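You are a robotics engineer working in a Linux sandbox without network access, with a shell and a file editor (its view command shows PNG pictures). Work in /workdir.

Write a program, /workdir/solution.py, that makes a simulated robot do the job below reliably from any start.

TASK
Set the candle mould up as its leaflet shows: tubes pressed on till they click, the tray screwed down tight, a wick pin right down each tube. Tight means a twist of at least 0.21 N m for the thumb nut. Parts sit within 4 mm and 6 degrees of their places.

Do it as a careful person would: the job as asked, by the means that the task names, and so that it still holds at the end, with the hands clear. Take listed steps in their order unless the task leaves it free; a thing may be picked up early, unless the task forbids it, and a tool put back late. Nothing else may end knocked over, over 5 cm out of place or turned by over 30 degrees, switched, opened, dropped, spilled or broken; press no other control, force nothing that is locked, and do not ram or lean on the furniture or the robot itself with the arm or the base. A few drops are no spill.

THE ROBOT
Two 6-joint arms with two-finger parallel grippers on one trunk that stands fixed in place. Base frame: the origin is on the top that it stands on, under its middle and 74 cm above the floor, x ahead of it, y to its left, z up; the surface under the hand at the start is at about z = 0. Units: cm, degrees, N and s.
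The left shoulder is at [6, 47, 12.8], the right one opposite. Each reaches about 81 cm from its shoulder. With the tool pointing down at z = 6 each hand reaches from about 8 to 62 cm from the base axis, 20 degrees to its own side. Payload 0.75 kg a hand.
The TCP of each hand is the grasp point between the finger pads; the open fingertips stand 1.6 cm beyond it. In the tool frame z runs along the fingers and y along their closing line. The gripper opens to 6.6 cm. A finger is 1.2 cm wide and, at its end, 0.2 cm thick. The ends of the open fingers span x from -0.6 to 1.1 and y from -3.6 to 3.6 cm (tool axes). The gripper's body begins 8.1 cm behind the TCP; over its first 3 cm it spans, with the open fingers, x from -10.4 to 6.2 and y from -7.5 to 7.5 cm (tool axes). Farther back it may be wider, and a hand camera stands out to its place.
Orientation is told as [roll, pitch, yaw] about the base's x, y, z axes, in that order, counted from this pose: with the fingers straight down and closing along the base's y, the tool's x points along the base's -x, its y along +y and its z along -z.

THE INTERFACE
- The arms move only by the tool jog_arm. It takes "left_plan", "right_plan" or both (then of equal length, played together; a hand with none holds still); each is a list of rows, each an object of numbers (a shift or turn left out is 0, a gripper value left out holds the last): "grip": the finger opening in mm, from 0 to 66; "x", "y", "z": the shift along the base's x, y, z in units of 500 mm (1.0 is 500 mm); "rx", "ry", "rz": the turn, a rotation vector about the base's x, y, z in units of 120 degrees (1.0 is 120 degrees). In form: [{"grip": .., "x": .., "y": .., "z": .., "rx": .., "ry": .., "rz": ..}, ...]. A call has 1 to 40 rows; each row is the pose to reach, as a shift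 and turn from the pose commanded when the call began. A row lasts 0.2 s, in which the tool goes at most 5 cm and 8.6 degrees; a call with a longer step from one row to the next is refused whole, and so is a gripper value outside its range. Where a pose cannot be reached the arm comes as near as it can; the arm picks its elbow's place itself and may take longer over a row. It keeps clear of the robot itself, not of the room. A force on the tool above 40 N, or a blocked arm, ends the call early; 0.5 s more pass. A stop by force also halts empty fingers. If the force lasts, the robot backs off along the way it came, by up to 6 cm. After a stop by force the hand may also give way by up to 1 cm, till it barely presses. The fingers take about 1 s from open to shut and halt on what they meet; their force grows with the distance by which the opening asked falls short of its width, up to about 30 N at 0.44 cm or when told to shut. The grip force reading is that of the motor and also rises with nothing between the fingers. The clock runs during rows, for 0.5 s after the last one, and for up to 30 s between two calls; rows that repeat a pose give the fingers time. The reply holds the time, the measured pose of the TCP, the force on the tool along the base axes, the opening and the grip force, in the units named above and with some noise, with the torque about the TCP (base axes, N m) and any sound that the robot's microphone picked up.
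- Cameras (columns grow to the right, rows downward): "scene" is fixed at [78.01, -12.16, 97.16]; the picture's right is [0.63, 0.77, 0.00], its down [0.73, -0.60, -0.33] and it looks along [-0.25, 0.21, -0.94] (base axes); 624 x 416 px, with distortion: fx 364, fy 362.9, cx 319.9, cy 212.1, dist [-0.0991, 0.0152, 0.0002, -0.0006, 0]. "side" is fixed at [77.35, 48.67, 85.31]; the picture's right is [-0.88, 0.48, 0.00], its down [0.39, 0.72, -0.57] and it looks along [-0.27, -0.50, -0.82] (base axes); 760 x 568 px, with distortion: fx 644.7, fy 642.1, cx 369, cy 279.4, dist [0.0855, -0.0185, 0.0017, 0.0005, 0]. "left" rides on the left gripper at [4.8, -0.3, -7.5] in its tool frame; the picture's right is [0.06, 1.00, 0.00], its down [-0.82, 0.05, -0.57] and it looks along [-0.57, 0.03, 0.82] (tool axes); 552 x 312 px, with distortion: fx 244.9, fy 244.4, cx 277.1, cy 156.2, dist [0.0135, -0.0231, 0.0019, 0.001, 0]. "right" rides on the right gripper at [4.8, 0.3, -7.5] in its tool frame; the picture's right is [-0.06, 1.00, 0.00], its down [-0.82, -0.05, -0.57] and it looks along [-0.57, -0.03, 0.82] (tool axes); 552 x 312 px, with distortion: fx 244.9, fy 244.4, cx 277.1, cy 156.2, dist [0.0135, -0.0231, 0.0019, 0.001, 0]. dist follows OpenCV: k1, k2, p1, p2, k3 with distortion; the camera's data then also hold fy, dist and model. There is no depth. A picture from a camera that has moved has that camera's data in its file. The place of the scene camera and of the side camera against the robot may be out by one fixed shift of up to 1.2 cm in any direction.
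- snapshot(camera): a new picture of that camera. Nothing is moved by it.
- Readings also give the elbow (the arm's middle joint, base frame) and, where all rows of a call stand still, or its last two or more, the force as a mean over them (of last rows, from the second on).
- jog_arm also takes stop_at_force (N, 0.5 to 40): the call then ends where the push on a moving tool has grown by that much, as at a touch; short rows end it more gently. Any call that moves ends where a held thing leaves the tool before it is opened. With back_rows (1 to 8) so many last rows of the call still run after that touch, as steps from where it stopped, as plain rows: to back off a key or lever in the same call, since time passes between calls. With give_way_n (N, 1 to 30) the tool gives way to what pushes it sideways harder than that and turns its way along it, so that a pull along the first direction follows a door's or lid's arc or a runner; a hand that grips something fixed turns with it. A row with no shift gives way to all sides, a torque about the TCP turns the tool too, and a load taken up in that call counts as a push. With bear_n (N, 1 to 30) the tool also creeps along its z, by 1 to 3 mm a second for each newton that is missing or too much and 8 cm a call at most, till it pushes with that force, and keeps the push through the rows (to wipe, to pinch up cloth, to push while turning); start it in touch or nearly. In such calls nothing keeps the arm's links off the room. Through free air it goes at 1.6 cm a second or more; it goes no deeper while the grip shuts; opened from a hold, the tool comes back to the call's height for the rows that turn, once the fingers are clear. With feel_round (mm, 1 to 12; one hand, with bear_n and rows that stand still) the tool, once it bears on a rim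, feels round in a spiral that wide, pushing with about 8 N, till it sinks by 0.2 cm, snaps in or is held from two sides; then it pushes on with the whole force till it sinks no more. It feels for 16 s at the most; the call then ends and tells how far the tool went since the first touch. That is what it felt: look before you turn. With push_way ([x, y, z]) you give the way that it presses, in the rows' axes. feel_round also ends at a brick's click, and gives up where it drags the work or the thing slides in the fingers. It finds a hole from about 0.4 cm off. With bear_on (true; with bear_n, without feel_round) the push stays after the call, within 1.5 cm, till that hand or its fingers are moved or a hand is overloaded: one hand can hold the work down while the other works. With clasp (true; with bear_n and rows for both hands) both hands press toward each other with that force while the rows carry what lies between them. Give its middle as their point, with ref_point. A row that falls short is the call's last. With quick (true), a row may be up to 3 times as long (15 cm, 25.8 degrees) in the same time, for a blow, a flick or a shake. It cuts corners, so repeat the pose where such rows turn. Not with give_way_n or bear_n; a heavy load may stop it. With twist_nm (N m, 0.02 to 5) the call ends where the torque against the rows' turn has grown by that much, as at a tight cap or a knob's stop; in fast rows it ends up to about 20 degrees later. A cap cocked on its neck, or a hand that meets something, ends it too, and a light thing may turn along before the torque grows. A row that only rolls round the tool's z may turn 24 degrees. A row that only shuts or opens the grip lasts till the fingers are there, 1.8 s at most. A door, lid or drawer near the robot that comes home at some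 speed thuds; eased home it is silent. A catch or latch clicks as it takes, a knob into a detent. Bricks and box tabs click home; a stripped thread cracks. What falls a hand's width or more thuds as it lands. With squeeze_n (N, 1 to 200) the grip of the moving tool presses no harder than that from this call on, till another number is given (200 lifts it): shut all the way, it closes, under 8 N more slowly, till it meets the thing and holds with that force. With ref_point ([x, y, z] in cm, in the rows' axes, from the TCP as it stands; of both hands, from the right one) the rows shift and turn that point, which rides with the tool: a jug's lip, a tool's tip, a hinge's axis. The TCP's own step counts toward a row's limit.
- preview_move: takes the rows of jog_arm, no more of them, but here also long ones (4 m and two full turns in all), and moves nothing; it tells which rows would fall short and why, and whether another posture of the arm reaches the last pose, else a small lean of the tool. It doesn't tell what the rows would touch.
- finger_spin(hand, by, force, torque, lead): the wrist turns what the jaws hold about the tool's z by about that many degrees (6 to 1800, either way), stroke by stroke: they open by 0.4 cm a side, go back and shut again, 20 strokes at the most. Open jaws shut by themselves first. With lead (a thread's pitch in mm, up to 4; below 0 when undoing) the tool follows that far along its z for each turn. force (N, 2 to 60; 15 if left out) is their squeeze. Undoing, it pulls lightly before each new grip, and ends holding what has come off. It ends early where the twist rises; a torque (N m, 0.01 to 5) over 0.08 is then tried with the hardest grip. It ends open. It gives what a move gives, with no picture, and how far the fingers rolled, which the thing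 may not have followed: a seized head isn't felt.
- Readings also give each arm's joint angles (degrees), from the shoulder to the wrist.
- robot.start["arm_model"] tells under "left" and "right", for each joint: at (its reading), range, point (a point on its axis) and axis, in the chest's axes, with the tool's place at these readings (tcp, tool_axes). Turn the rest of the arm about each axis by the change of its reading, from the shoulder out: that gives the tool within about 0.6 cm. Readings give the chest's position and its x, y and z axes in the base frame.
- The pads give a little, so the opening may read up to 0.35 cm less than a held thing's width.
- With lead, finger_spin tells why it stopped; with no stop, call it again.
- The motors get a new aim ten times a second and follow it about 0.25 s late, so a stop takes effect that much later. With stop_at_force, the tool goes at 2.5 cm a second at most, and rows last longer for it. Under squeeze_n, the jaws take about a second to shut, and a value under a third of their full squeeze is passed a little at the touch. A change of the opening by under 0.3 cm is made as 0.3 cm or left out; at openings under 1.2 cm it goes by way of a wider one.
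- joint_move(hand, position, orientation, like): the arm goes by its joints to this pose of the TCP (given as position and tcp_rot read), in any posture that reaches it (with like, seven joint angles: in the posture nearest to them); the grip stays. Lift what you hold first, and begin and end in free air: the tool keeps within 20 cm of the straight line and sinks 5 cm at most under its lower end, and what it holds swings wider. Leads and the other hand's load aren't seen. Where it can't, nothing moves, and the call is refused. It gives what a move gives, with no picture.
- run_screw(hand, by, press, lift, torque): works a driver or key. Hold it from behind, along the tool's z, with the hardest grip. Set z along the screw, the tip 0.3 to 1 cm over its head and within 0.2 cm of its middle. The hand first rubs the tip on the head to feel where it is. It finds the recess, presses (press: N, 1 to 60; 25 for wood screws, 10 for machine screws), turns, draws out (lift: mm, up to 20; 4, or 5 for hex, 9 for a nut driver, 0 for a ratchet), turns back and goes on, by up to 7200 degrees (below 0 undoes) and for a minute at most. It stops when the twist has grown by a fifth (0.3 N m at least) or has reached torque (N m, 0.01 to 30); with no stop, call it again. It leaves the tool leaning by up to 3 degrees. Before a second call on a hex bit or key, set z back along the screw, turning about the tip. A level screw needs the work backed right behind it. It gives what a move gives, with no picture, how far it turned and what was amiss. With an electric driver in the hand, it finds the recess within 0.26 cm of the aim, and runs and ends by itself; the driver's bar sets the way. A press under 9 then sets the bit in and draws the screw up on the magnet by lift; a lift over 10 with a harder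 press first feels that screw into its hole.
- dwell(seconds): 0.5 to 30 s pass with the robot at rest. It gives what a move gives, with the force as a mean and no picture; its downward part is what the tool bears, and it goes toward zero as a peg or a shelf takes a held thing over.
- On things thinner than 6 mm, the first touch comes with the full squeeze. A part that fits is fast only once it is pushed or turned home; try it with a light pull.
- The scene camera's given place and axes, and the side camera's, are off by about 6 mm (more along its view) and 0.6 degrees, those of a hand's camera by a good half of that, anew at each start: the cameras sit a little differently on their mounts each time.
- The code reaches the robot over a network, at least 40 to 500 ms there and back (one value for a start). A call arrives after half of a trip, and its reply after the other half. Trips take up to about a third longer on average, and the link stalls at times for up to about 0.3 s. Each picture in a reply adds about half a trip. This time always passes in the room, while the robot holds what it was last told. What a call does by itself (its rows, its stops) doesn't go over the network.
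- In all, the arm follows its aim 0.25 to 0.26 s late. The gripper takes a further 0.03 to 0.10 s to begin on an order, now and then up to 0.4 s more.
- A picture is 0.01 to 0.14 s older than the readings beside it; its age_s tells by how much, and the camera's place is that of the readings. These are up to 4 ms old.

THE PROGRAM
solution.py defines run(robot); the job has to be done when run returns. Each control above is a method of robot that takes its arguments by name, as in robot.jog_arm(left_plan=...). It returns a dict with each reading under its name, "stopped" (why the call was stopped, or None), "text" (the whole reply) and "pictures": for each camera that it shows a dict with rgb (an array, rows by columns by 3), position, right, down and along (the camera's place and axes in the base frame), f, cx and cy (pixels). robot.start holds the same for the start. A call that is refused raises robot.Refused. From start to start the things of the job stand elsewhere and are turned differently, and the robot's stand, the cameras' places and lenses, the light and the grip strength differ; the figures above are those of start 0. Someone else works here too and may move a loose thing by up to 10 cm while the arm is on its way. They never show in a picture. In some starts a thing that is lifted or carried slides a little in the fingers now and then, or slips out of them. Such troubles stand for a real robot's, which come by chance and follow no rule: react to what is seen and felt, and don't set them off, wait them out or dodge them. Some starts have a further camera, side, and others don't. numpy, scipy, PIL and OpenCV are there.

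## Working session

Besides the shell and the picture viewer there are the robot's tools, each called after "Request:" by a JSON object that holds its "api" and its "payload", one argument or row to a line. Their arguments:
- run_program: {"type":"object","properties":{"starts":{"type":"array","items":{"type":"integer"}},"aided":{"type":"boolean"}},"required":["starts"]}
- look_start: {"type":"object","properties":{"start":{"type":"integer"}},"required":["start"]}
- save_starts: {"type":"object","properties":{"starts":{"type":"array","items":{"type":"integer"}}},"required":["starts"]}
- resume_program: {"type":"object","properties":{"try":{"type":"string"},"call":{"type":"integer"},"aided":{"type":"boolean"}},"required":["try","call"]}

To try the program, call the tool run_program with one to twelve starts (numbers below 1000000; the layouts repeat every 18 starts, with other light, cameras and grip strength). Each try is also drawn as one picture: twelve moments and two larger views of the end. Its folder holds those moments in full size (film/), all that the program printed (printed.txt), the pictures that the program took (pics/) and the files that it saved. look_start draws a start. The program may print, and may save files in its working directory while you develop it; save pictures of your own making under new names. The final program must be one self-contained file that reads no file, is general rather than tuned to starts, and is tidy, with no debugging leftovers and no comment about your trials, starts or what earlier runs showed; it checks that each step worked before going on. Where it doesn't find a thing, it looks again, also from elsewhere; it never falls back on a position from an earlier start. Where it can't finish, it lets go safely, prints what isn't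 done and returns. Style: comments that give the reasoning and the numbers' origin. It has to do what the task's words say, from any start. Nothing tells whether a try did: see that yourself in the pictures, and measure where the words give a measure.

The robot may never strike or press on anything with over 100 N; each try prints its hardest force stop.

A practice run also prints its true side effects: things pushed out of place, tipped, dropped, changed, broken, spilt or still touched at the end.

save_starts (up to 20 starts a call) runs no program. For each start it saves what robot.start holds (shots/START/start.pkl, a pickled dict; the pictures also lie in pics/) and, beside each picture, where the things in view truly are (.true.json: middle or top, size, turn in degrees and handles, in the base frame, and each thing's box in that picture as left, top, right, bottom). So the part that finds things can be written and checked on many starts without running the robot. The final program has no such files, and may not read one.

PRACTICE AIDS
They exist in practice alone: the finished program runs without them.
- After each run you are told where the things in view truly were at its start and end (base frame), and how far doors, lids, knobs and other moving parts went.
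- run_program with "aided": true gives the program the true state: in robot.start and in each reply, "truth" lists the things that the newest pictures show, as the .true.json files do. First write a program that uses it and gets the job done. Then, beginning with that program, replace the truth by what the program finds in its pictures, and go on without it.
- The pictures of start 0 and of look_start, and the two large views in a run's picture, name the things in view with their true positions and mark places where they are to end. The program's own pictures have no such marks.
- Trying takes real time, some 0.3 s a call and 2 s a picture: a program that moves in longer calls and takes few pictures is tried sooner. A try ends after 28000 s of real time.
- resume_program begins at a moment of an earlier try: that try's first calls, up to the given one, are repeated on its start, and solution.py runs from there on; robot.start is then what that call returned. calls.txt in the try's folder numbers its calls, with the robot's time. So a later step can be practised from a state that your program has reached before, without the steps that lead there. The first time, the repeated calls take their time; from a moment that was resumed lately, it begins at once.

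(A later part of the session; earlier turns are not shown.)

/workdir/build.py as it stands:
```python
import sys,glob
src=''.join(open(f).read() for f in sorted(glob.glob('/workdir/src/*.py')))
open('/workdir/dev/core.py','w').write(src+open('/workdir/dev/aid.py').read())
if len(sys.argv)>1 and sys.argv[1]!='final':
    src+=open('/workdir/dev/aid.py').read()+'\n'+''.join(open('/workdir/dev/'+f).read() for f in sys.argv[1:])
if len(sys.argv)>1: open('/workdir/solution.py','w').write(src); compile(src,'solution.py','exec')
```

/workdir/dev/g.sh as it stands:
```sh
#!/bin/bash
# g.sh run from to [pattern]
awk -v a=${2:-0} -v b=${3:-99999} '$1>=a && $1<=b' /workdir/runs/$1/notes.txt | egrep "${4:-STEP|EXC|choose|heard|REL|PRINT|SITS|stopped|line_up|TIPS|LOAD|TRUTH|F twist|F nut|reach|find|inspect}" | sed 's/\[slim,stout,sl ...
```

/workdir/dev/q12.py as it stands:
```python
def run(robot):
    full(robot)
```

```bash
cd /workdir; cat src/i_job.py
```

```text
# ---------------------------------------------------------------------------------------------
# The job.
# ---------------------------------------------------------------------------------------------
TIGHT, ENOUGH = 0.21, 0.32  # N m: what is asked, and what leaves room for the reading's error
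PATIENCE = 6  # failed steps in a row
FINGERTIP = 0.25  # its thickness

# How a part goes into its place. It first touches `entry` above it; it is lined up `gap` higher,
# with its leading `tips` right to `within`, and is in if it then goes `dip` deeper. A tilt
# counts with `lever` and a turn with `span`. `mouth` holds the points that a camera should see.
Fit = collections.namedtuple("Fit", "entry gap dip tips within lever span mouth")


def steady(readings):
    """The twist that these readings prove. One is 0.03 N m off, so it takes the mean of two
    successive ones, or a single one less 0.1."""
    return max(*np.convolve([0, *readings], (0.5, 0.5)), max(readings) - 0.1)


class Job(Handler):
    def __init__(self, robot):
        super().__init__(robot)
        self.seats = [Place(self.foot, pose(None, (x, 0, TUBE_TOP - TUBE_LENGTH / 2)), kind) for x, kind in SEATS]
        self.deck = Place(self.foot, pose(None, TUBE_TOP * UP))
        self.studs = [Place(self.foot, pose(None, (x, 0, THREAD_TOP + NUT_HEIGHT / 2))) for x in (-POST_X, POST_X)]
        self.holes = [Place(self.tray, pose(None, (x, 0, TRAY_FLOOR + PIN_HEAD - PIN_LENGTH))) for x, _ in SEATS]

    def sits(self, arm, thing, target, cameras, shift, tilt):
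        """Whether the thing that the arm has let go is seen within so much of the target. If so, it is
        taken to be there. A wrong no costs much, so it takes three looks from different sides."""
        left, point = thing.state, thing.shape.spots.mean(0)
        self.jolt(0.1)
        for again in (1, 1, 0):
            thing.put(target.base.pose @ left, np.zeros(6), target.base)
            thing.loosen(doubt(0.2, tilt), pivot=apply(thing.pose, point))
            seen = max(self.look(name, thing).verdict[thing] or 0 for name in cameras)
            off = inverse(target.pose) @ thing.pose
            turned = min(apart(np.eye(4), m)[1] for m in likenesses(thing, off)) * (thing is self.tray)
            if seen > 0.4 and norm(apply(off, point) - point) < shift and max(
                    turned, angle_between(off[:3, 2], UP)) < tilt:
                thing.put(target.pose, doubt(0.05, 3 / thing.radius), target.base)
                target.thing = thing
                return True
            if again:
                cameras = self.watch(arm, apply(target.pose, thing.shape.spots), [], cameras[0])
        thing.put(thing.pose, doubt(0.2, 2))  # it counts as loose
        thing.found = seen > 0.5
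        return False

    def fit_tube(self):
        plan = self.fetch(self.tubes, self.tube_board.place, [seat for seat in self.seats if not seat.thing])
        arm, tube, seat, clicks = plan.arm, plan.thing, plan.goal, self.clicks
        entry = PLUG_TOP - TUBE_TOP + TUBE_LENGTH
        mouth = around(TUBE_RADIUS[tube.kind] + 0.1, [entry + 0.3 - TUBE_LENGTH / 2])
        cameras = self.enter(arm, seat, Fit(entry, 0.5, 0.5, [-TUBE_LENGTH / 2 * UP], 0.1, 4, 0.3, mouth))
        self.press(arm, tube.state[:3, 3], range(4, 23, 3), 1.0)
        self.let_go(arm, self.foot)
        if not self.sits(arm, tube, seat, cameras, 0.35, 3):
            raise Trouble("the tube doesn't stand on its plug")
        seat.fast = self.clicks > clicks

    def press_rim(self, seat):
        """The pads slip along steel at about 20 N. For more, the fingertips are set on the tube's
        rim, one on each side."""
        tube, clicks, options = seat.thing, self.clicks, []
        opening = 2 * TUBE_RADIUS[tube.kind] - TUBE_WALL - FINGERTIP

        def top(height):
            return pose(None, tube.place + (TUBE_LENGTH / 2 + height) * UP)

        for arm, tilt, roll in itertools.product(self.arms.values(), (0, 15, 30, 45), (0, 180)):
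            tip = np.array([PAD_MIDDLE + np.sign(tilt) * (-0.4 if roll else 0.5), 0, 1.6])  # its lowest corner
            poses = [top(0.8) @ spin @ pose(leaning(0, tilt, roll)) @ pose(None, -tip) for spin in SPINS]
            stance = self.stance(arm, poses, opening, 3, but=[tube])
            options.append((stance.cost + (tilt / 30) ** 2, arm, stance.pose, tip))
        _, arm, m, tip = min(options, key=lambda option: option[0])
        if m is None:
            raise Trouble("no hand gets onto the tube's rim")
        self.tried.append(m)
        tool = pose(m[:3, :3]) @ pose(None, -tip)
        self.go(arm, arm.reach(shifted(m, 3 * UP), 0), grip=OPEN)
        self.review(arm.side)
        self.grip(arm, opening)
        arm.exit, arm.width = UP, opening
        for height in (1.5, 0.4):
            self.glide(arm, top(height) @ tool, step=0.8)
            self.look(arm.side, tube)
            self.settle(arm, top(height) @ tool, 0.07, top(height)[:3, 3], (1, 1, 0.3, 1, 1, 0.1))
        self.sink(arm, top(0)[:3, 3], apply(arm.pose, tip)[2] - top(0)[2, 3])
        self.press(arm, tip, range(4, 38, 3), 1.2)
        self.jolt(0.1)
        arm.exit = None
        self.glide(arm, shifted(arm.pose, 4 * UP))
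        if self.clicks == clicks:
            raise Trouble("the tube doesn't click")
        seat.fast = True

    def fit_tray(self):
        arm, entry = self.fetch([self.tray], self.tray.place, [self.deck]).arm, STUD_TOP - TUBE_TOP
        holes = grid((-POST_X, POST_X), [0], [0])
        mouth = np.vstack([around(0.6, [entry]) + hole for hole in holes])
        cameras = self.enter(arm, self.deck, Fit(entry, 0.4, 0.7, holes, 0.07, 4, POST_X, mouth))
        self.glide(arm, self.aligned(arm, self.deck.pose), step=0.4)
        self.let_go(arm, self.foot)
        if not self.sits(arm, self.tray, self.deck, cameras, 0.35, 2):
            raise Trouble("the tray doesn't lie on the tubes")

    def fit_nut(self):
        plan = self.fetch(self.nuts, self.pin_board.place, [stud for stud in self.studs if not stud.thing])
        entry, tip = STUD_TOP - THREAD_TOP, -NUT_HEIGHT / 2 * UP
        fit = Fit(entry, 0.3, 0.7, [tip], 0.06, 1, 0.1, tip + around(0.6, (0.4, entry)))
        cameras = self.enter(plan.arm, plan.goal, fit)
        self.let_go(plan.arm, self.foot)
        if not self.sits(plan.arm, plan.thing, plan.goal, cameras, 0.4, 8):
            raise Trouble("the nut isn't on its stud")

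    def strokes(self, stud):
        """The best arm and tool poses, in the foot's frame, for turning a nut clockwise. Upright, only
        the last joint turns; where the arm is too short for that, the hand leans and goes round on a
        cone. It stays at one height, with the fingertips 7 mm over the tray."""
        best, axis = (np.inf,), pose(None, (stud.at[0, 3], 0, THREAD_END + 0.6))
        for arm, tilt, roll in itertools.product(self.arms.values(), range(0, 41, 5), (0, 180)):
            grip = low_grip(0, 0, -0.3, tilt, roll) @ pose(None, (PAD_MIDDLE * (tilt == 0), 0, 0))
            arcs, last = [[]], None
            for angle in range(360, -360, -10) if (tilt / 20) ** 2 < best[0] else ():
                m = axis @ pose(rot_z(angle)) @ grip
                q = arm.reach(self.foot.pose @ m, 8)
                cost = np.inf if q is None or q[2] < 42 else arm.strain(q) + self.crowding(
                    arm, [self.foot.pose @ m], hand_balls(2 * NUT_RADIUS + 1), [stud.thing])
                if cost > 8 or last is None or np.abs(q - last).max() > 30:
                    arcs.append([])
                if cost <= 8:
                    arcs[-1].append((cost, m))
                last = q
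            for arc, n in itertools.product(arcs, (5, 7, 10, 15, 22)):
                for costs, poses in (zip(*arc[i:i + n]) for i in range(len(arc) - n + 1)):
                    best = min(best, (max(costs) + (tilt / 20) ** 2 + 2 * (tilt > 0) + 30 / (n - 1), arm, poses), key=lambda b: b[0])
        if len(best) == 1:
            raise Trouble("no hand can turn the nut")
        return best[1:]

    def stroke(self, arm, poses, stops, idle=None):
        """Turn through the poses, open, and turn back. Tells the twist that was read at the `stops`
        (numbers of poses). With `idle`, an empty stroke's readings, it takes the nut along, tells
        what comes on top of those, and goes no farther than is enough."""
        def turn_through(steps, lead, relax):
            path = [arm.reach(shifted(self.foot.pose @ poses[k], -lead * k / 36 * UP), -4) for k in steps]
            if any(q is None for q in path) or self.follow(arm, path, relax)["stopped"]:
                raise Trouble("the %s hand can't go round the nut" % arm.side)

        self.jolt(0.04)
        self.look(arm.side)
        self.settle(arm, self.foot.pose @ poses[0], 0.15, weights=(1, 1, 0.6, 3, 3, 0.3), tries=2)
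        if idle:
            self.grip(arm, 0)
            if abs(arm.opening - arm.width) > 0.4:
                raise Trouble("the fingers closed to %.1f cm on the nut" % arm.opening)
        read = []
        for begin, end in zip([0, *stops], stops):
            turn_through(range(begin + 1, end + 1), PITCH, False)
            read.append(arm.torque[2] - (idle(end) if idle else 0))
            if idle and steady(read) > ENOUGH:
                break
        self.play(arm, [arm.lead(arm.q, 0)], grip=arm.width + 1)
        turn_through(range(end - 1, -1, -1), 0, True)
        return read

    def screw(self, stud):
        """Stroke by stroke down the thread. The twist that is read in an empty stroke is the wrist's
        friction. Near the thread's end the twist is read at every pose, in which it grows by about
        0.05 N m. If the pads slip before it is ENOUGH, a few more strokes get what they can."""
        (arm, poses), nut = self.strokes(stud), stud.thing
        self.park(self.other(arm))
        self.go(arm, arm.reach(shifted(self.foot.pose @ poses[0], 3.5 * UP), -4), grip=OPEN)
        self.review(arm.side)
        nut.loosen(doubt((0, 0, 0.4), 0))
        support = self.look(arm.side, nut).verdict[nut]
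        if support is not None and support < 0.3:
            nut.lose()
            stud.thing = None
            raise Trouble("the nut is no longer on its stud")
        arm.exit, arm.width, steps = UP, width(nut), range(1, len(poses))
        self.glide(arm, shifted(self.foot.pose @ poses[0], 2.3 * UP), grip=arm.width + 1)
        self.settle(arm, shifted(self.foot.pose @ poses[0], 2.3 * UP), 0.15)
        self.glide(arm, self.foot.pose @ poses[0], step=0.7)
        idle = np.polynomial.Polynomial.fit(steps, self.stroke(arm, poses, steps), 2 if len(steps) > 6 else 0)
        best, hard, thread = 0, 0, (THREAD_TOP - THREAD_END) / PITCH
        for turns in np.arange(1, 36 * (thread + 4) / len(steps)) * len(steps) / 36:
            read = self.stroke(arm, poses, steps if hard or turns > thread - 0.7 else steps[-1:], idle)
            best, hard = max(best, steady(read)), hard + (max(read) > 0.17)
            note('F twist %.2f turns %.2f' % (best, turns), np.array(read), idle(np.array(steps)) if turns < len(steps) / 35 else '')
            if best > ENOUGH or hard > 4 and best > TIGHT:
                break
        self.let_go(arm)
        self.jolt(0.3)
        self.tray.loosen(doubt((0.05, 0.05, 0.03), 0.2))  # its holes have 1 mm of play
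        if best < TIGHT:
            raise Trouble("the nut has taken only %.2f N m" % best)
        stud.at = pose(None, (stud.at[0, 3], 0, THREAD_END + NUT_HEIGHT / 2))
        nut.put(stud.pose, doubt((0.05, 0.05, 0.5), 1), self.foot)
        cameras = self.watch(arm, apply(stud.pose, around(NUT_RADIUS, (-0.7, 0.7))), [], arm.side)
        if max(self.look(name, nut).verdict[nut] or 0 for name in cameras) > 0.5 and (
                nut.place[2] > stud.pose[2, 3] + 0.4):
            raise Trouble("the nut is tight before it is down")
        note('F nut', nut.place - stud.pose[:3, 3])
        nut.put(stud.pose, doubt(0.05, 1), self.foot)
        stud.fast = True

    def fit_pin(self):
        """The pin's round tip finds the hole from 1.5 mm off, and below that the plug's funnel."""
        plan = self.fetch(self.pins, self.pin_board.place, [hole for hole in self.holes if not hole.thing])
        arm, hole, entry = plan.arm, plan.goal, PIN_LENGTH - PIN_HEAD
        cameras = self.enter(arm, hole, Fit(entry, 0.4, 0.9, [np.zeros(3)], 0.07, 1.5, 0.1, around(0.3, (entry, entry + 2))), 8)
        for height in (5, 2, 1.5, 0.05):  # it is set upright before its tip comes to the funnel
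            self.glide(arm, shifted(self.aligned(arm, hole.pose), height * UP), step=0.5)
            if height >= 2:
                self.look_at_load(arm, cameras, 0.4)
        self.let_go(arm, self.tray)
        if not self.sits(arm, plan.thing, hole, cameras, 0.35, 5):
            raise Trouble("the pin isn't right down")

    def agenda(self):
        """What isn't done, each with the step that does it, in the leaflet's order."""
        if not self.surveyed:
            yield "the parts aren't found", self.survey
        for seat in self.seats:
            if seat.thing and not seat.fast:
                yield "a tube hasn't clicked", functools.partial(self.press_rim, seat)
        if not all(seat.thing for seat in self.seats):
            yield "not all tubes are on", self.fit_tube
        if not self.deck.thing:
            yield "the tray isn't on", self.fit_tray
        for stud in self.studs:
            if stud.thing and not stud.fast:
                yield "a nut isn't tight", functools.partial(self.screw, stud)
        if not all(stud.thing for stud in self.studs):
            yield "not both nuts are on", self.fit_nut
        if not all(hole.thing for hole in self.holes):
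            yield "not all wick pins are in", self.fit_pin

    def recover(self):
        """Get the hands free and out from among the things; each step is tried for itself."""
        for arm in self.arms.values():
            for step in (self.back_off, self.stow, self.stow, self.shed, self.shed, self.leave):
                try:
                    step(arm)
                except Trouble as trouble:
                    print("Trouble:", trouble)

    def stow(self, arm):
        """Set the load down on a free spot, or else lay it where it came from."""
        thing = arm.load
        if thing:
            held = [Plan(0, arm, thing, Grip(0, inverse(thing.state), arm.width), None, None, None)]
            costs = [(plan.cost + norm(spot[:3, 3] - thing.place) / 20, spot)
                     for spot in self.spots(thing) for plan in self.extend(held, spot, True)]
            self.put_down(arm, min(costs + [(20, arm.origin)], key=lambda option: option[0])[1])

    def shed(self, arm):
        """A load that is held askew is lowered just as it hangs, and let go 4 mm over the wood."""
        if arm.load:
            parts, level = arm.parts(), pose(arm.pose[:3, :3])
            low = (apply(level, parts[:, :3])[:, 2] - parts[:, 3]).min()
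            poses = [pose(None, place + (0.4 - low) * UP) @ spin @ level
                     for place in self.bare_places(arm.load) for spin in SPINS[::2]]
            stance = self.stance(arm, poses, arm.width + 1, 5, but=[arm.load])
            if stance.pose is None:
                raise Trouble("there is no place for the %s" % arm.load.name)
            self.go(arm, arm.reach(shifted(stance.pose, 5 * UP), 0))
            arm.exit = stance.way
            self.glide(arm, stance.pose, step=0.6)
            self.let_go(arm)

    def leave(self, arm):
        if arm.load or arm.exit is not None:
            arm.exit = UP if arm.exit is None else arm.exit
            self.let_go(arm)

    def work(self):
        """Each step checks its own result. One that fails is taken up anew, from what is seen then."""
        failures = 0
        while failures < PATIENCE:
            _, step = next(self.agenda(), (None, None))
            if not step:
                break
            try:
                step()
                failures, self.tried = 0, []
            except Trouble as trouble:
                print("Trouble:", trouble)
                self.recover()
                failures += 1
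        for arm in self.arms.values():
            with contextlib.suppress(Trouble):
                self.park(arm)
        return [what for what, _ in self.agenda()]


def run(robot):
    left = Job(robot).work()
    print("Not done: %s." % "; ".join(left) if left else "The mould is set up.")
```

```bash
cd /workdir; python3 build.py q12.py; rm -rf /tmp/src_bak4; cp -r src /tmp/src_bak4
```

```text
(no output)
```

Request:
{"api": "run_program", "payload": {
  "starts": [50,51,52,40,42,48]
}}

```text
start 50: the program ran to its end; ended at 880 s after 435 calls; force stops 0; side effects: none; picture: runs/041_start50/film.png
truly, at the start (base frame, cm): candle mould foot middle [44.4, 6.8, 6.6], turned -91.0 degrees; pouring tray middle [62.6, 6.7, 0.8], turned -106.0 degrees; wick pin middle [46.6, 26.1, 6.9], turned 88.0 degrees; wick pin middle [46.8, 30.5, 6.9], turned 88.0 degrees; wick pin middle [46.9, 34.9, 6.9], turned 88.0 degrees; wick pin middle [47.1, 39.3, 6.9], turned 88.0 degrees; slim mould tube middle [70.7, -37.0, 1.4], turned -44.0 degrees; stout mould tube middle [59.7, -5.0, 2.4], turned -102.0 degrees; stout mould tube middle [35.0, -28.0, 2.1], turned 4.0 degrees; slim mould tube middle [45.1, -18.3, 2.3], turned -123.0 degrees; thumb nut middle [50.9, 26.3, 1.7], turned 149.0 degrees; thumb nut middle [55.7, 40.5, 1.7], turned 118.0 degrees; candle mould leaflet middle [22.7, 0.3, 13.3], turned 106.0 degrees; wick pin board middle [51.4, 32.4, 2.7], turned 88.0 degrees; tube board middle [53.9, -21.0, 1.3], turned 85.0 degrees
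truly, at the end (base frame, cm): candle mould foot middle [54.7, -4.7, 3.6], turned -112.0 degrees; pouring tray middle [62.6, 6.7, 0.8], turned -106.0 degrees; wick pin middle [46.6, 26.1, 6.9], turned 88.0 degrees; wick pin middle [46.8, 30.5, 6.9], turned 88.0 degrees; wick pin middle [46.9, 34.9, 6.9], turned 88.0 degrees; wick pin middle [47.1, 39.3, 6.9], turned 88.0 degrees; slim mould tube middle [44.6, 14.5, 4.8], turned -167.0 degrees; stout mould tube middle [60.5, -9.1, 2.1], turned -88.0 degrees; stout mould tube middle [55.6, -2.0, 3.6], turned 71.0 degrees; slim mould tube middle [26.3, -28.5, 1.4], turned -159.0 degrees; thumb nut middle [50.9, 26.3, 1.7], turned 149.0 degrees; thumb nut middle [55.7, 40.5, 1.7], turned 118.0 degrees; wick pin board middle [51.4, 32.4, 2.7], turned 88.0 degrees
Trouble: the tube isn't in the fingers as it should be
Trouble: the tube doesn't stand on its plug
Trouble: the tube doesn't stand on its plug
Trouble: the tube doesn't stand on its plug
Trouble: the tube doesn't stand on its plug
Trouble: the tube doesn't stand on its plug
LEFT ['not all tubes are on', "the tray isn't on", 'not both nuts are on', 'not all wick pins are in'] time 880 real 1452

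start 51: the program ran to its end; ended at 2150 s after 1177 calls; force stops 0; side effects: none; picture: runs/041_start51/film.png
truly, at the start (base frame, cm): candle mould foot middle [43.6, 6.9, 6.6], turned 113.0 degrees; pouring tray middle [60.0, 3.8, 0.8], turned 98.0 degrees; wick pin middle [47.8, 26.0, 6.9], turned 93.0 degrees; wick pin middle [47.6, 30.4, 6.9], turned 93.0 degrees; wick pin middle [47.3, 34.8, 6.9], turned 93.0 degrees; wick pin middle [47.1, 39.2, 6.9], turned 93.0 degrees; slim mould tube middle [62.0, -26.1, 2.3], turned -145.0 degrees; stout mould tube middle [63.7, -12.0, 2.2], turned 61.0 degrees; stout mould tube middle [52.4, -26.3, 3.0], turned 80.0 degrees; slim mould tube middle [53.9, -17.7, 2.3], turned -2.0 degrees; thumb nut middle [54.5, 41.4, 1.7], turned 7.0 degrees; thumb nut middle [55.6, 28.4, 1.7], turned 5.0 degrees; candle mould leaflet middle [23.1, 10.5, 13.3], turned 91.0 degrees; wick pin board middle [52.0, 32.7, 2.7], turned 93.0 degrees
truly, at the end (base frame, cm): candle mould foot middle [43.6, 6.9, 6.6], turned 113.0 degrees; pouring tray middle [43.5, 6.9, 11.9], turned 113.0 degrees; wick pin middle [40.4, 14.1, 7.7], turned -7.0 degrees; wick pin middle [42.4, 9.5, 7.7], turned 146.0 degrees; wick pin middle [44.7, 4.4, 7.7], turned 129.0 degrees; wick pin middle [46.7, -0.3, 7.7], turned 126.0 degrees; slim mould tube middle [46.7, -0.2, 6.4], turned -54.0 degrees; stout mould tube middle [44.7, 4.4, 6.4], turned 82.0 degrees; stout mould tube middle [42.5, 9.5, 6.4], turned -83.0 degrees; slim mould tube middle [40.5, 14.1, 6.4], turned -77.0 degrees; thumb nut middle [38.5, 18.9, 12.2], turned 99.0 degrees; thumb nut middle [48.7, -5.0, 12.2], turned 33.0 degrees; wick pin board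 middle [51.8, 32.8, 2.7], turned 93.0 degrees
Trouble: the nut has moved
LEFT [] time 2150 real 3348

start 52: the program ran to its end; ended at 2819 s after 1368 calls; force stops 0; side effects: none; picture: runs/041_start52/film.png
truly, at the start (base frame, cm): candle mould foot middle [44.8, 5.1, 6.6], turned 90.0 degrees; pouring tray middle [57.2, 5.9, 0.8], turned 79.0 degrees; wick pin middle [47.1, 29.3, 6.9], turned 71.0 degrees; wick pin middle [48.5, 33.5, 6.9], turned 71.0 degrees; wick pin middle [49.9, 37.6, 6.9], turned 71.0 degrees; wick pin middle [51.3, 41.8, 6.9], turned 71.0 degrees; slim mould tube middle [55.4, -30.2, 2.3], turned -12.0 degrees; stout mould tube middle [54.9, -19.5, 3.0], turned -173.0 degrees; stout mould tube middle [42.9, -19.2, 2.5], turned 82.0 degrees; slim mould tube middle [47.5, -14.7, 2.3], turned 87.0 degrees; thumb nut middle [59.3, 28.0, 1.7], turned 43.0 degrees; thumb nut middle [56.2, 38.5, 1.7], turned -64.0 degrees; candle mould leaflet middle [23.0, 10.7, 13.3], turned 83.0 degrees; tube board middle [54.4, -23.3, 1.3], turned 82.0 degrees
truly, at the end (base frame, cm): candle mould foot middle [44.8, 5.1, 6.6], turned 90.0 degrees; pouring tray middle [44.8, 5.2, 11.9], turned 90.0 degrees; wick pin middle [44.9, 13.0, 7.7], turned 2.0 degrees; wick pin middle [44.9, 8.0, 7.7], turned 40.0 degrees; wick pin middle [44.8, 2.3, 7.7], turned 66.0 degrees; wick pin middle [44.9, -2.6, 7.7], turned 69.0 degrees; slim mould tube middle [44.9, 12.9, 6.4], turned -118.0 degrees; stout mould tube middle [44.8, 2.3, 6.4], turned -119.0 degrees; stout mould tube middle [44.8, 7.9, 6.4], turned 29.0 degrees; slim mould tube middle [44.8, -2.7, 6.4], turned -59.0 degrees; thumb nut middle [44.9, 18.1,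 12.2], turned 80.0 degrees; thumb nut middle [44.8, -7.9, 12.2], turned 138.0 degrees; wick pin board middle [53.0, 34.0, 2.7], turned 70.0 degrees
Trouble: the nut doesn't go into its place
Trouble: the nut can't be put in place as it is held
Trouble: the nut can't be put in place as it is held
LEFT [] time 2819 real 4391

start 40: the program ran to its end; ended at 657 s after 327 calls; force stops 0; side effects: none; picture: runs/041_start40/film.png
truly, at the start (base frame, cm): candle mould foot middle [45.3, 5.4, 6.6], turned 83.0 degrees; pouring tray middle [61.4, 8.3, 0.8], turned 88.0 degrees; wick pin middle [50.7, 29.3, 6.9], turned 86.0 degrees; wick pin middle [51.0, 33.7, 6.9], turned 86.0 degrees; wick pin middle [51.3, 38.1, 6.9], turned 86.0 degrees; wick pin middle [51.6, 42.5, 6.9], turned 86.0 degrees; slim mould tube middle [60.5, -22.6, 2.3], turned 61.0 degrees; stout mould tube middle [57.7, -17.2, 5.7], turned 104.0 degrees; stout mould tube middle [45.1, -24.1, 2.8], turned 124.0 degrees; slim mould tube middle [49.3, -10.3, 1.4], turned -76.0 degrees; thumb nut middle [44.3, 43.4, 0.8], turned 14.0 degrees; thumb nut middle [43.7, 34.5, 0.8], turned 162.0 degrees; candle mould leaflet middle [26.5, 10.7, 13.3], turned 92.0 degrees; tube board middle [54.4, -22.6, 1.3], turned 104.0 degrees
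truly, at the end (base frame, cm): candle mould foot middle [45.3, 5.4, 6.6], turned 83.0 degrees; pouring tray middle [61.4, 8.3, 0.8], turned 88.0 degrees; wick pin middle [50.7, 29.3, 6.9], turned 86.0 degrees; wick pin middle [51.0, 33.7, 6.9], turned 86.0 degrees; wick pin middle [51.3, 38.1, 6.9], turned 86.0 degrees; wick pin middle [51.6, 42.5, 6.9], turned 86.0 degrees; slim mould tube middle [44.3, -2.4, 6.4], turned -81.0 degrees; stout mould tube middle [45.6, 8.2, 6.4], turned 113.0 degrees; stout mould tube middle [44.9, 2.6, 6.4], turned -80.0 degrees; slim mould tube middle [31.0, -25.3, 4.8], turned -7.0 degrees; thumb nut middle [44.3, 43.4, 0.8], turned 14.0 degrees; thumb nut middle [43.7, 34.5, 0.8], turned 162.0 degrees; wick pin board middle [55.7, 35.5, 2.7], turned 86.0 degrees
Trouble: no clear way for the left arm
Trouble: no clear way for the left arm
Trouble: no clear way for the left arm
Trouble: no clear way for the left arm
Trouble: no clear way for the left arm
Trouble: no clear way for the left arm
LEFT ['not all tubes are on', "the tray isn't on", 'not both nuts are on', 'not all wick pins are in'] time 657 real 1100

start 42: the program ran to its end; ended at 2555 s after 1191 calls; force stops 0; side effects: none; picture: runs/041_start42/film.png
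truly, at the start (base frame, cm): candle mould foot middle [44.8, 6.0, 6.6], turned 83.0 degrees; pouring tray middle [56.2, 2.7, 0.8], turned 95.0 degrees; wick pin middle [48.8, 27.1, 6.9], turned 87.0 degrees; wick pin middle [49.0, 31.5, 6.9], turned 87.0 degrees; wick pin middle [49.2, 35.9, 6.9], turned 87.0 degrees; wick pin middle [49.4, 40.2, 6.9], turned 87.0 degrees; slim mould tube middle [64.2, -41.9, 1.4], turned 93.0 degrees; stout mould tube middle [71.4, -15.8, 2.1], turned 180.0 degrees; stout mould tube middle [49.1, -29.1, 5.7], turned 95.0 degrees; slim mould tube middle [54.2, -21.5, 2.3], turned -135.0 degrees; thumb nut middle [57.9, 42.9, 1.3], turned -26.0 degrees; thumb nut middle [44.2, 27.5, 1.0], turned 37.0 degrees; candle mould leaflet middle [24.2, 4.9, 13.3], turned 94.0 degrees; tube board middle [53.2, -24.2, 1.3], turned 95.0 degrees
truly, at the end (base frame, cm): candle mould foot middle [44.8, 6.0, 6.6], turned 83.0 degrees; pouring tray middle [44.8, 6.1, 11.9], turned 82.0 degrees; wick pin middle [43.8, -1.6, 7.7], turned 10.0 degrees; wick pin middle [45.1, 8.9, 7.7], turned -21.0 degrees; wick pin middle [45.8, 13.8, 7.7], turned 2.0 degrees; wick pin middle [44.5, 3.3, 7.7], turned 22.0 degrees; slim mould tube middle [43.8, -1.7, 6.4], turned -86.0 degrees; stout mould tube middle [45.1, 8.8, 6.4], turned -24.0 degrees; stout mould tube middle [44.4, 3.2, 6.4], turned 107.0 degrees; slim mould tube middle [45.8, 13.7, 6.4], turned -97.0 degrees; thumb nut middle [46.4, 18.9, 12.2], turned 58.0 degrees; thumb nut middle [43.2, -6.9, 12.2], turned -100.0 degrees; wick pin board middle [53.5, 33.4, 2.7], turned 87.0 degrees
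Trouble: no clear way for the left arm
LEFT [] time 2555 real 3770

start 48: the program ran to its end; ended at 2202 s after 1155 calls; force stops 3, the hardest at 40 N; side effects: none; picture: runs/041_start48/film.png
truly, at the start (base frame, cm): candle mould foot middle [44.8, 0.1, 6.6], turned 74.0 degrees; pouring tray middle [62.3, -2.3, 0.8], turned 86.0 degrees; wick pin middle [50.8, 21.0, 6.9], turned 94.0 degrees; wick pin middle [50.5, 25.4, 6.9], turned 94.0 degrees; wick pin middle [50.2, 29.8, 6.9], turned 94.0 degrees; wick pin middle [49.9, 34.2, 6.9], turned 94.0 degrees; slim mould tube middle [62.5, -32.7, 2.3], turned 44.0 degrees; stout mould tube middle [61.4, -26.6, 5.7], turned 73.0 degrees; stout mould tube middle [49.2, -26.0, 2.9], turned 72.0 degrees; slim mould tube middle [55.7, -25.8, 2.3], turned 162.0 degrees; thumb nut middle [61.6, 28.6, 1.7], turned -1.0 degrees; thumb nut middle [45.5, 35.9, 1.2], turned 23.0 degrees; candle mould leaflet middle [22.5, -5.1, 13.3], turned 84.0 degrees; tube board middle [55.8, -29.6, 1.3], turned 73.0 degrees
truly, at the end (base frame, cm): candle mould foot middle [44.8, 0.1, 6.6], turned 74.0 degrees; pouring tray middle [44.9, 0.1, 11.9], turned 73.0 degrees; wick pin middle [47.1, 7.5, 7.7], turned 103.0 degrees; wick pin middle [44.1, -2.6, 7.7], turned 101.0 degrees; wick pin middle [45.7, 2.8, 7.7], turned 150.0 degrees; wick pin middle [42.7, -7.3, 7.7], turned 116.0 degrees; slim mould tube middle [42.6, -7.4, 6.4], turned -91.0 degrees; stout mould tube middle [45.6, 2.8, 6.4], turned 117.0 degrees; stout mould tube middle [44.1, -2.6, 6.4], turned -61.0 degrees; slim mould tube middle [47.1, 7.6, 6.4], turned -91.0 degrees; thumb nut middle [41.2, -12.4, 12.2], turned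 16.0 degrees; thumb nut middle [48.5, 12.5, 12.2], turned -91.0 degrees
Trouble: the right arm was stopped on its way
LEFT [] time 2202 real 3435
```

```bash
cd /workdir; ls runs | tail -7; W=220 dev/g.sh 041_start50 0 500 'PRINT\|EXC\|STEP\|SITS\|choose\|take\|put_down\|shed\|recover'
```

```text
040_start49
041_start40
041_start42
041_start48
041_start50
041_start51
041_start52
```

```bash
cd /workdir; W=220 dev/g.sh 041_start40 0 500 'PRINT\|EXC\|STEP\|SITS\|choose\|take\|put_down\|shed\|recover'
```

```text
(no output)
```

```bash
cd /workdir; cat dev/g.sh; ls runs/041_start50 | head -30; grep -n 'PRINT\|EXC\|STEP\|SITS\|choose\|> take\|put_down\|shed\|recover' runs/041_start50/notes.txt | cut -c1-230
```

```text
#!/bin/bash
# g.sh run from to [pattern]
awk -v a=${2:-0} -v b=${3:-99999} '$1>=a && $1<=b' /workdir/runs/$1/notes.txt | egrep "${4:-STEP|EXC|choose|heard|REL|PRINT|SITS|stopped|line_up|TIPS|LOAD|TRUTH|F twist|F nut|reach|find|inspect}" | sed 's/\[slim,stout,slim,stout,slim,stout\]//; s/\[@[^>]*\]\] ->/->/; s/  */ /g' | cut -c1-${W:-150}
c0000.ck
c0027.ck
c0050.ck
c0110.ck
c0212.ck
c0281.ck
c0361.ck
calls.txt
film
film.png
find0032.pk
find0056.pk
find0115.pk
log.pkl
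notes.txt
o
pics
printed.txt
solution.py
2:   0 STEP the parts aren't found
26:  27 STEP not all tubes are on
27:  27   choose [] [@[-7.9  0.   6.4],@[-2.8  0.   6.4],@[2.8 0.  6.4],@[7.9 0.  6.4]] True -> None (0.0s)
28:  27   choose [] [@[-7.9  0.   6.4],@[-2.8  0.   6.4],@[2.8 0.  6.4],@[7.9 0.  6.4]] -> None (0.0s)
35:  32   choose [slim,stout,slim,stout,slim,stout] [@[-7.9  0.   6.4],@[-2.8  0.   6.4],@[2.8 0.  6.4],@[7.9 0.  6.4]] True -> Plan(17.5 right stout take 0.8 [ 35.07 -32.55   2.94]/25 give 5.7 [43.95  8.8  10.86]/65) goal @[2.8 0
36:  32   choose [slim,stout,slim,stout,slim,stout] [@[-7.9  0.   6.4],@[-2.8  0.   6.4],@[2.8 0.  6.4],@[7.9 0.  6.4]] -> Plan(17.5 right stout take 0.8 [ 35.07 -32.55   2.94]/25 give 5.7 [43.95  8.8  10.86]/65) goal @[2.8 0.  6.
37:  32 > take Plan(17.5 right stout take 0.8 [ 35.07 -32.55   2.94]/25 give 5.7 [43.95  8.8  10.86]/65) goal @[2.8 0.  6.4]
48:  42 PRINT Trouble: the tube isn't in the fingers as it should be
49:  42 > recover
50:  42 > shed left
51:  42 > shed left
52:  42 > put_down right [ 31.   -35.     4.75]/180
59:  50 > shed right
60:  50 > shed right
62:  50 STEP not all tubes are on
63:  50   choose [] [@[-7.9  0.   6.4],@[-2.8  0.   6.4],@[2.8 0.  6.4],@[7.9 0.  6.4]] True -> None (0.0s)
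64:  50   choose [] [@[-7.9  0.   6.4],@[-2.8  0.   6.4],@[2.8 0.  6.4],@[7.9 0.  6.4]] -> None (0.0s)
71:  56   choose [slim,stout,slim,stout,slim,stout] [@[-7.9  0.   6.4],@[-2.8  0.   6.4],@[2.8 0.  6.4],@[7.9 0.  6.4]] True -> Plan(17.6 right stout take 0.8 [ 31.33 -35.77   9.21]/65 give 5.8 [43.92  8.73 10.86]/65) goal @[2.8 0
72:  56   choose [slim,stout,slim,stout,slim,stout] [@[-7.9  0.   6.4],@[-2.8  0.   6.4],@[2.8 0.  6.4],@[7.9 0.  6.4]] -> Plan(17.6 right stout take 0.8 [ 31.33 -35.77   9.21]/65 give 5.8 [43.92  8.73 10.86]/65) goal @[2.8 0.  6.
73:  56 > take Plan(17.6 right stout take 0.8 [ 31.33 -35.77   9.21]/65 give 5.8 [43.92  8.73 10.86]/65) goal @[2.8 0.  6.4]
136: 110 SITS False
137: 110 PRINT Trouble: the tube doesn't stand on its plug
138: 110 > recover
139: 110 > shed left
140: 110 > shed left
141: 110 > shed right
142: 110 > shed right
144: 110 STEP not all tubes are on
145: 110   choose [] [@[-7.9  0.   6.4],@[-2.8  0.   6.4],@[2.8 0.  6.4],@[7.9 0.  6.4]] True -> None (0.0s)
146: 110   choose [] [@[-7.9  0.   6.4],@[-2.8  0.   6.4],@[2.8 0.  6.4],@[7.9 0.  6.4]] -> None (0.0s)
153: 115   choose [slim,stout,slim,stout,slim,stout] [@[-7.9  0.   6.4],@[-2.8  0.   6.4],@[2.8 0.  6.4],@[7.9 0.  6.4]] True -> Plan(18.1 left stout take 8.8 [56.74 -4.12  2.65]/59 give 0.0 [43.47  9.51  9.15]/35) goal @[2.8 0.  
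154: 115   choose [slim,stout,slim,stout,slim,stout] [@[-7.9  0.   6.4],@[-2.8  0.   6.4],@[2.8 0.  6.4],@[7.9 0.  6.4]] -> Plan(18.1 left stout take 8.8 [56.74 -4.12  2.65]/59 give 0.0 [43.47  9.51  9.15]/35) goal @[2.8 0.  6.4] 
155: 115 > take Plan(18.1 left stout take 8.8 [56.74 -4.12  2.65]/59 give 0.0 [43.47  9.51  9.15]/35) goal @[2.8 0.  6.4]
159: 118   choose [] [@[-7.9  0.   6.4],@[-2.8  0.   6.4],@[2.8 0.  6.4],@[7.9 0.  6.4]] True -> None (0.0s)
160: 118   choose [] [@[-7.9  0.   6.4],@[-2.8  0.   6.4],@[2.8 0.  6.4],@[7.9 0.  6.4]] -> None (0.0s)
161: 118   choose [slim,stout,slim,stout,slim,stout] [@[-7.9  0.   6.4],@[-2.8  0.   6.4],@[2.8 0.  6.4],@[7.9 0.  6.4]] -> Plan(30.4 right slim take 1.8 [ 69.23 -39.31   2.1 ]/56 give 1.2 [43.85 -1.59  9.15]/35) goal @[-7.9  0.  
162: 118 > take Plan(30.4 right slim take 1.8 [ 69.23 -39.31   2.1 ]/56 give 1.2 [43.85 -1.59  9.15]/35) goal @[-7.9  0.   6.4]
285: 212 SITS False
286: 212 PRINT Trouble: the tube doesn't stand on its plug
287: 212 > recover
288: 212 > shed left
289: 212 > shed left
290: 212 > shed right
291: 212 > shed right
293: 212 STEP not all tubes are on
294: 212   choose [slim] [@[-7.9  0.   6.4],@[-2.8  0.   6.4],@[2.8 0.  6.4],@[7.9 0.  6.4]] -> Plan(0.8 left slim take 0.6 [43.95 -1.02  7.69]/25 give 0.0 [44.04 14.17  9.24]/25) goal @[7.9 0.  6.4] (0.8s)
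295: 212 > take Plan(0.8 left slim take 0.6 [43.95 -1.02  7.69]/25 give 0.0 [44.04 14.17  9.24]/25) goal @[7.9 0.  6.4]
383: 281 SITS False
384: 281 PRINT Trouble: the tube doesn't stand on its plug
385: 281 > recover
386: 281 > shed left
387: 281 > shed left
388: 281 > shed right
389: 281 > shed right
391: 281 STEP not all tubes are on
392: 281   choose [slim] [@[-7.9  0.   6.4],@[-2.8  0.   6.4],@[2.8 0.  6.4],@[7.9 0.  6.4]] -> Plan(0.8 left slim take 0.7 [43.83 14.66  8.81]/20 give 0.0 [43.98 -0.56  9.24]/25) goal @[-7.9  0.   6.4] (0.8s)
393: 281 > take Plan(0.8 left slim take 0.7 [43.83 14.66  8.81]/20 give 0.0 [43.98 -0.56  9.24]/25) goal @[-7.9  0.   6.4]
401: 286   choose [slim] [@[-7.9  0.   6.4],@[-2.8  0.   6.4],@[2.8 0.  6.4],@[7.9 0.  6.4]] -> Plan(0.9 left slim take 0.7 [44.26 14.18  7.8 ]/23 give 0.0 [43.93 -0.58  9.24]/25) goal @[-7.9  0.   6.4] (1.1s)
402: 286 > take Plan(0.9 left slim take 0.7 [44.26 14.18  7.8 ]/23 give 0.0 [43.93 -0.58  9.24]/25) goal @[-7.9  0.   6.4]
494: 361 SITS False
495: 361 PRINT Trouble: the tube doesn't stand on its plug
496: 361 > recover
497: 361 > shed left
498: 361 > shed left
499: 361 > shed right
500: 361 > shed right
502: 361 STEP not all tubes are on
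503: 361   choose [slim] [@[-7.9  0.   6.4],@[-2.8  0.   6.4],@[2.8 0.  6.4],@[7.9 0.  6.4]] -> Plan(0.8 left slim take 0.6 [43.74 -0.89  7.62]/25 give 0.0 [43.74 14.26  9.24]/25) goal @[7.9 0.  6.4] (1.0s)
504: 361 > take Plan(0.8 left slim take 0.6 [43.74 -0.89  7.62]/25 give 0.0 [43.74 14.26  9.24]/25) goal @[7.9 0.  6.4]
587: 429 SITS False
588: 429 PRINT Trouble: the tube doesn't stand on its plug
589: 429 > recover
590: 429 > shed left
591: 429 > shed left
592: 429 > shed right
593: 429 > shed right
596: 435 PRINT LEFT ['not all tubes are on', "the tray isn't on", 'not both nuts are on', 'not all wick pins are in'] time 880 real 1452
```

```bash
cd /workdir; grep -n 'PRINT\|EXC\|STEP\|SITS\|choose\|> take\|put_down\|shed\|recover' runs/041_start40/notes.txt | cut -c1-230
```

```text
2:   0 STEP the parts aren't found
25:  28 STEP not all tubes are on
26:  28   choose [] [@[-7.9  0.   6.4],@[-2.8  0.   6.4],@[2.8 0.  6.4],@[7.9 0.  6.4]] True -> None (0.0s)
27:  28   choose [] [@[-7.9  0.   6.4],@[-2.8  0.   6.4],@[2.8 0.  6.4],@[7.9 0.  6.4]] -> None (0.0s)
34:  33   choose [slim,stout,slim,stout,slim,stout] [@[-7.9  0.   6.4],@[-2.8  0.   6.4],@[2.8 0.  6.4],@[7.9 0.  6.4]] -> Plan(11.4 right stout take 1.0 [ 57.48 -16.86   8.79]/45 give 0.3 [45.32  8.54  9.47]/45) goal @[2.8 0.  6.
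35:  33 > take Plan(11.4 right stout take 1.0 [ 57.48 -16.86   8.79]/45 give 0.3 [45.32  8.54  9.47]/45) goal @[2.8 0.  6.4]
86:  76 SITS True
88:  76 STEP not all tubes are on
89:  76   choose [stout] [@[-7.9  0.   6.4],@[-2.8  0.   6.4],@[7.9 0.  6.4]] True -> None (0.0s)
90:  76   choose [stout] [@[-7.9  0.   6.4],@[-2.8  0.   6.4],@[7.9 0.  6.4]] -> None (0.0s)
97:  82   choose [slim,stout,slim,stout,slim,stout] [@[-7.9  0.   6.4],@[-2.8  0.   6.4],@[7.9 0.  6.4]] -> Plan(13.3 right stout take 3.2 [ 42.41 -24.82   2.86]/66 give 0.7 [44.57  2.52  9.15]/35) goal @[-2.8  0.   6.4] (2.4s)
98:  82 > take Plan(13.3 right stout take 3.2 [ 42.41 -24.82   2.86]/66 give 0.7 [44.57  2.52  9.15]/35) goal @[-2.8  0.   6.4]
166: 142 SITS True
168: 142 STEP not all tubes are on
169: 142   choose [stout,stout] [@[-7.9  0.   6.4],@[7.9 0.  6.4]] True -> None (0.0s)
170: 142   choose [stout,stout] [@[-7.9  0.   6.4],@[7.9 0.  6.4]] -> None (0.0s)
177: 147   choose [slim,stout,slim,stout,slim,stout] [@[-7.9  0.   6.4],@[7.9 0.  6.4]] -> Plan(16.5 right slim take 5.2 [ 58.05 -20.59   2.67]/15 give 0.2 [44.14 -2.29  9.34]/75) goal @[-7.9  0.   6.4] (2.5s)
178: 147 > take Plan(16.5 right slim take 5.2 [ 58.05 -20.59   2.67]/15 give 0.2 [44.14 -2.29  9.34]/75) goal @[-7.9  0.   6.4]
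282: 234 SITS True
284: 234 STEP a tube hasn't clicked
299: 259 STEP not all tubes are on
300: 259   choose [slim,stout,stout] [@[7.9 0.  6.4]] True -> None (0.0s)
301: 259   choose [slim,stout,stout] [@[7.9 0.  6.4]] -> None (0.0s)
308: 265   choose [slim,stout,slim,stout,slim,stout] [@[7.9 0.  6.4]] True -> Plan(34.3 right slim take 6.1 [ 45.03 -11.24   2.56]/55 give 0.0 [ 31.34 -24.16   9.22]/35) goal @[ 31.  -25.    4.8] (3.9s)
309: 265   choose [slim,stout,slim,stout,slim,stout] [@[7.9 0.  6.4]] -> Plan(34.3 right slim take 6.1 [ 45.03 -11.24   2.56]/55 give 0.0 [ 31.34 -24.16   9.22]/35) goal @[ 31.  -25.    4.8] (4.5s)
310: 265 > take Plan(34.3 right slim take 6.1 [ 45.03 -11.24   2.56]/55 give 0.0 [ 31.34 -24.16   9.22]/35) goal @[ 31.  -25.    4.8]
321: 278 > put_down right [ 31.   -25.     4.75]/180
328: 286   choose [slim,stout,stout] [@[7.9 0.  6.4]] True -> None (0.0s)
329: 286   choose [slim,stout,stout] [@[7.9 0.  6.4]] -> None (0.0s)
330: 286   choose [slim,stout,slim,stout,slim,stout] [@[7.9 0.  6.4]] True -> Plan(20.5 left slim take 12.4 [ 30.37 -24.     7.46]/65 give 0.5 [41.41 46.09  7.46]/65) goal @[41.  45.   4.8] (4.8s)
331: 286   choose [slim,stout,slim,stout,slim,stout] [@[7.9 0.  6.4]] -> Plan(20.5 left slim take 12.4 [ 30.37 -24.     7.46]/65 give 0.5 [41.41 46.09  7.46]/65) goal @[41.  45.   4.8] (6.1s)
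332: 286 > take Plan(20.5 left slim take 12.4 [ 30.37 -24.     7.46]/65 give 0.5 [41.41 46.09  7.46]/65) goal @[41.  45.   4.8]
334: 289 PRINT Trouble: no clear way for the left arm
335: 289 > recover
336: 289 > shed left
337: 289 > shed left
338: 289 > shed right
339: 289 > shed right
341: 289 STEP not all tubes are on
342: 289   choose [slim,stout,stout] [@[7.9 0.  6.4]] True -> None (0.0s)
343: 289   choose [slim,stout,stout] [@[7.9 0.  6.4]] -> None (0.0s)
350: 294   choose [slim,stout,slim,stout,slim,stout] [@[7.9 0.  6.4]] True -> Plan(20.5 left slim take 12.4 [ 30.37 -24.     7.46]/65 give 0.5 [55.4  51.    7.46]/65) goal @[56.  50.   4.8] (5.4s)
351: 294   choose [slim,stout,slim,stout,slim,stout] [@[7.9 0.  6.4]] -> Plan(20.5 left slim take 12.4 [ 30.37 -24.     7.46]/65 give 0.5 [55.4  51.    7.46]/65) goal @[56.  50.   4.8] (6.9s)
352: 294 > take Plan(20.5 left slim take 12.4 [ 30.37 -24.     7.46]/65 give 0.5 [55.4  51.    7.46]/65) goal @[56.  50.   4.8]
354: 296 PRINT Trouble: no clear way for the left arm
355: 296 > recover
356: 296 > shed left
357: 296 > shed left
358: 296 > shed right
359: 296 > shed right
361: 296 STEP not all tubes are on
362: 296   choose [slim,stout,stout] [@[7.9 0.  6.4]] True -> None (0.0s)
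363: 296   choose [slim,stout,stout] [@[7.9 0.  6.4]] -> None (0.0s)
370: 301   choose [slim,stout,slim,stout,slim,stout] [@[7.9 0.  6.4]] True -> Plan(20.6 left slim take 12.1 [ 30.46 -24.11   7.84]/75 give 0.0 [36.07 51.03  7.84]/75) goal @[36.  50.   4.8] (5.6s)
371: 301   choose [slim,stout,slim,stout,slim,stout] [@[7.9 0.  6.4]] -> Plan(20.6 left slim take 12.1 [ 30.46 -24.11   7.84]/75 give 0.0 [36.07 51.03  7.84]/75) goal @[36.  50.   4.8] (7.1s)
372: 301 > take Plan(20.6 left slim take 12.1 [ 30.46 -24.11   7.84]/75 give 0.0 [36.07 51.03  7.84]/75) goal @[36.  50.   4.8]
374: 303 PRINT Trouble: no clear way for the left arm
375: 303 > recover
376: 303 > shed left
377: 303 > shed left
378: 303 > shed right
379: 303 > shed right
381: 303 STEP not all tubes are on
382: 303   choose [slim,stout,stout] [@[7.9 0.  6.4]] True -> None (0.0s)
383: 303   choose [slim,stout,stout] [@[7.9 0.  6.4]] -> None (0.0s)
390: 308   choose [slim,stout,slim,stout,slim,stout] [@[7.9 0.  6.4]] True -> Plan(20.6 left slim take 12.1 [ 30.46 -24.11   7.84]/75 give 0.0 [55.74 51.    7.84]/75) goal @[56.  50.   4.8] (6.0s)
391: 308   choose [slim,stout,slim,stout,slim,stout] [@[7.9 0.  6.4]] -> Plan(20.6 left slim take 12.1 [ 30.46 -24.11   7.84]/75 give 0.0 [55.74 51.    7.84]/75) goal @[56.  50.   4.8] (7.6s)
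392: 308 > take Plan(20.6 left slim take 12.1 [ 30.46 -24.11   7.84]/75 give 0.0 [55.74 51.    7.84]/75) goal @[56.  50.   4.8]
394: 310 PRINT Trouble: no clear way for the left arm
395: 310 > recover
396: 310 > shed left
397: 310 > shed left
398: 310 > shed right
399: 310 > shed right
401: 310 STEP not all tubes are on
402: 310   choose [slim,stout,stout] [@[7.9 0.  6.4]] True -> None (0.0s)
403: 310   choose [slim,stout,stout] [@[7.9 0.  6.4]] -> None (0.0s)
410: 315   choose [slim,stout,slim,stout,slim,stout] [@[7.9 0.  6.4]] True -> Plan(22.2 left slim take 12.8 [ 30.46 -24.11   5.84]/75 give 0.2 [50.8  51.01  5.84]/75) goal @[51.  50.   4.8] (5.3s)
411: 315   choose [slim,stout,slim,stout,slim,stout] [@[7.9 0.  6.4]] -> Plan(22.2 left slim take 12.8 [ 30.46 -24.11   5.84]/75 give 0.2 [50.8  51.01  5.84]/75) goal @[51.  50.   4.8] (6.9s)
412: 315 > take Plan(22.2 left slim take 12.8 [ 30.46 -24.11   5.84]/75 give 0.2 [50.8  51.01  5.84]/75) goal @[51.  50.   4.8]
414: 317 PRINT Trouble: no clear way for the left arm
415: 317 > recover
416: 317 > shed left
417: 317 > shed left
418: 317 > shed right
419: 317 > shed right
421: 317 STEP not all tubes are on
422: 317   choose [slim,stout,stout] [@[7.9 0.  6.4]] True -> None (0.0s)
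423: 317   choose [slim,stout,stout] [@[7.9 0.  6.4]] -> None (0.0s)
430: 322   choose [slim,stout,slim,stout,slim,stout] [@[7.9 0.  6.4]] True -> Plan(22.2 left slim take 12.8 [ 30.46 -24.11   5.84]/75 give 0.2 [35.91 51.03  5.84]/75) goal @[36.  50.   4.8] (6.1s)
431: 322   choose [slim,stout,slim,stout,slim,stout] [@[7.9 0.  6.4]] -> Plan(22.2 left slim take 12.8 [ 30.46 -24.11   5.84]/75 give 0.2 [35.91 51.03  5.84]/75) goal @[36.  50.   4.8] (7.8s)
432: 322 > take Plan(22.2 left slim take 12.8 [ 30.46 -24.11   5.84]/75 give 0.2 [35.91 51.03  5.84]/75) goal @[36.  50.   4.8]
434: 324 PRINT Trouble: no clear way for the left arm
435: 324 > recover
436: 324 > shed left
437: 324 > shed left
438: 324 > shed right
439: 324 > shed right
441: 327 PRINT LEFT ['not all tubes are on', "the tray isn't on", 'not both nuts are on', 'not all wick pins are in'] time 657 real 1100
```

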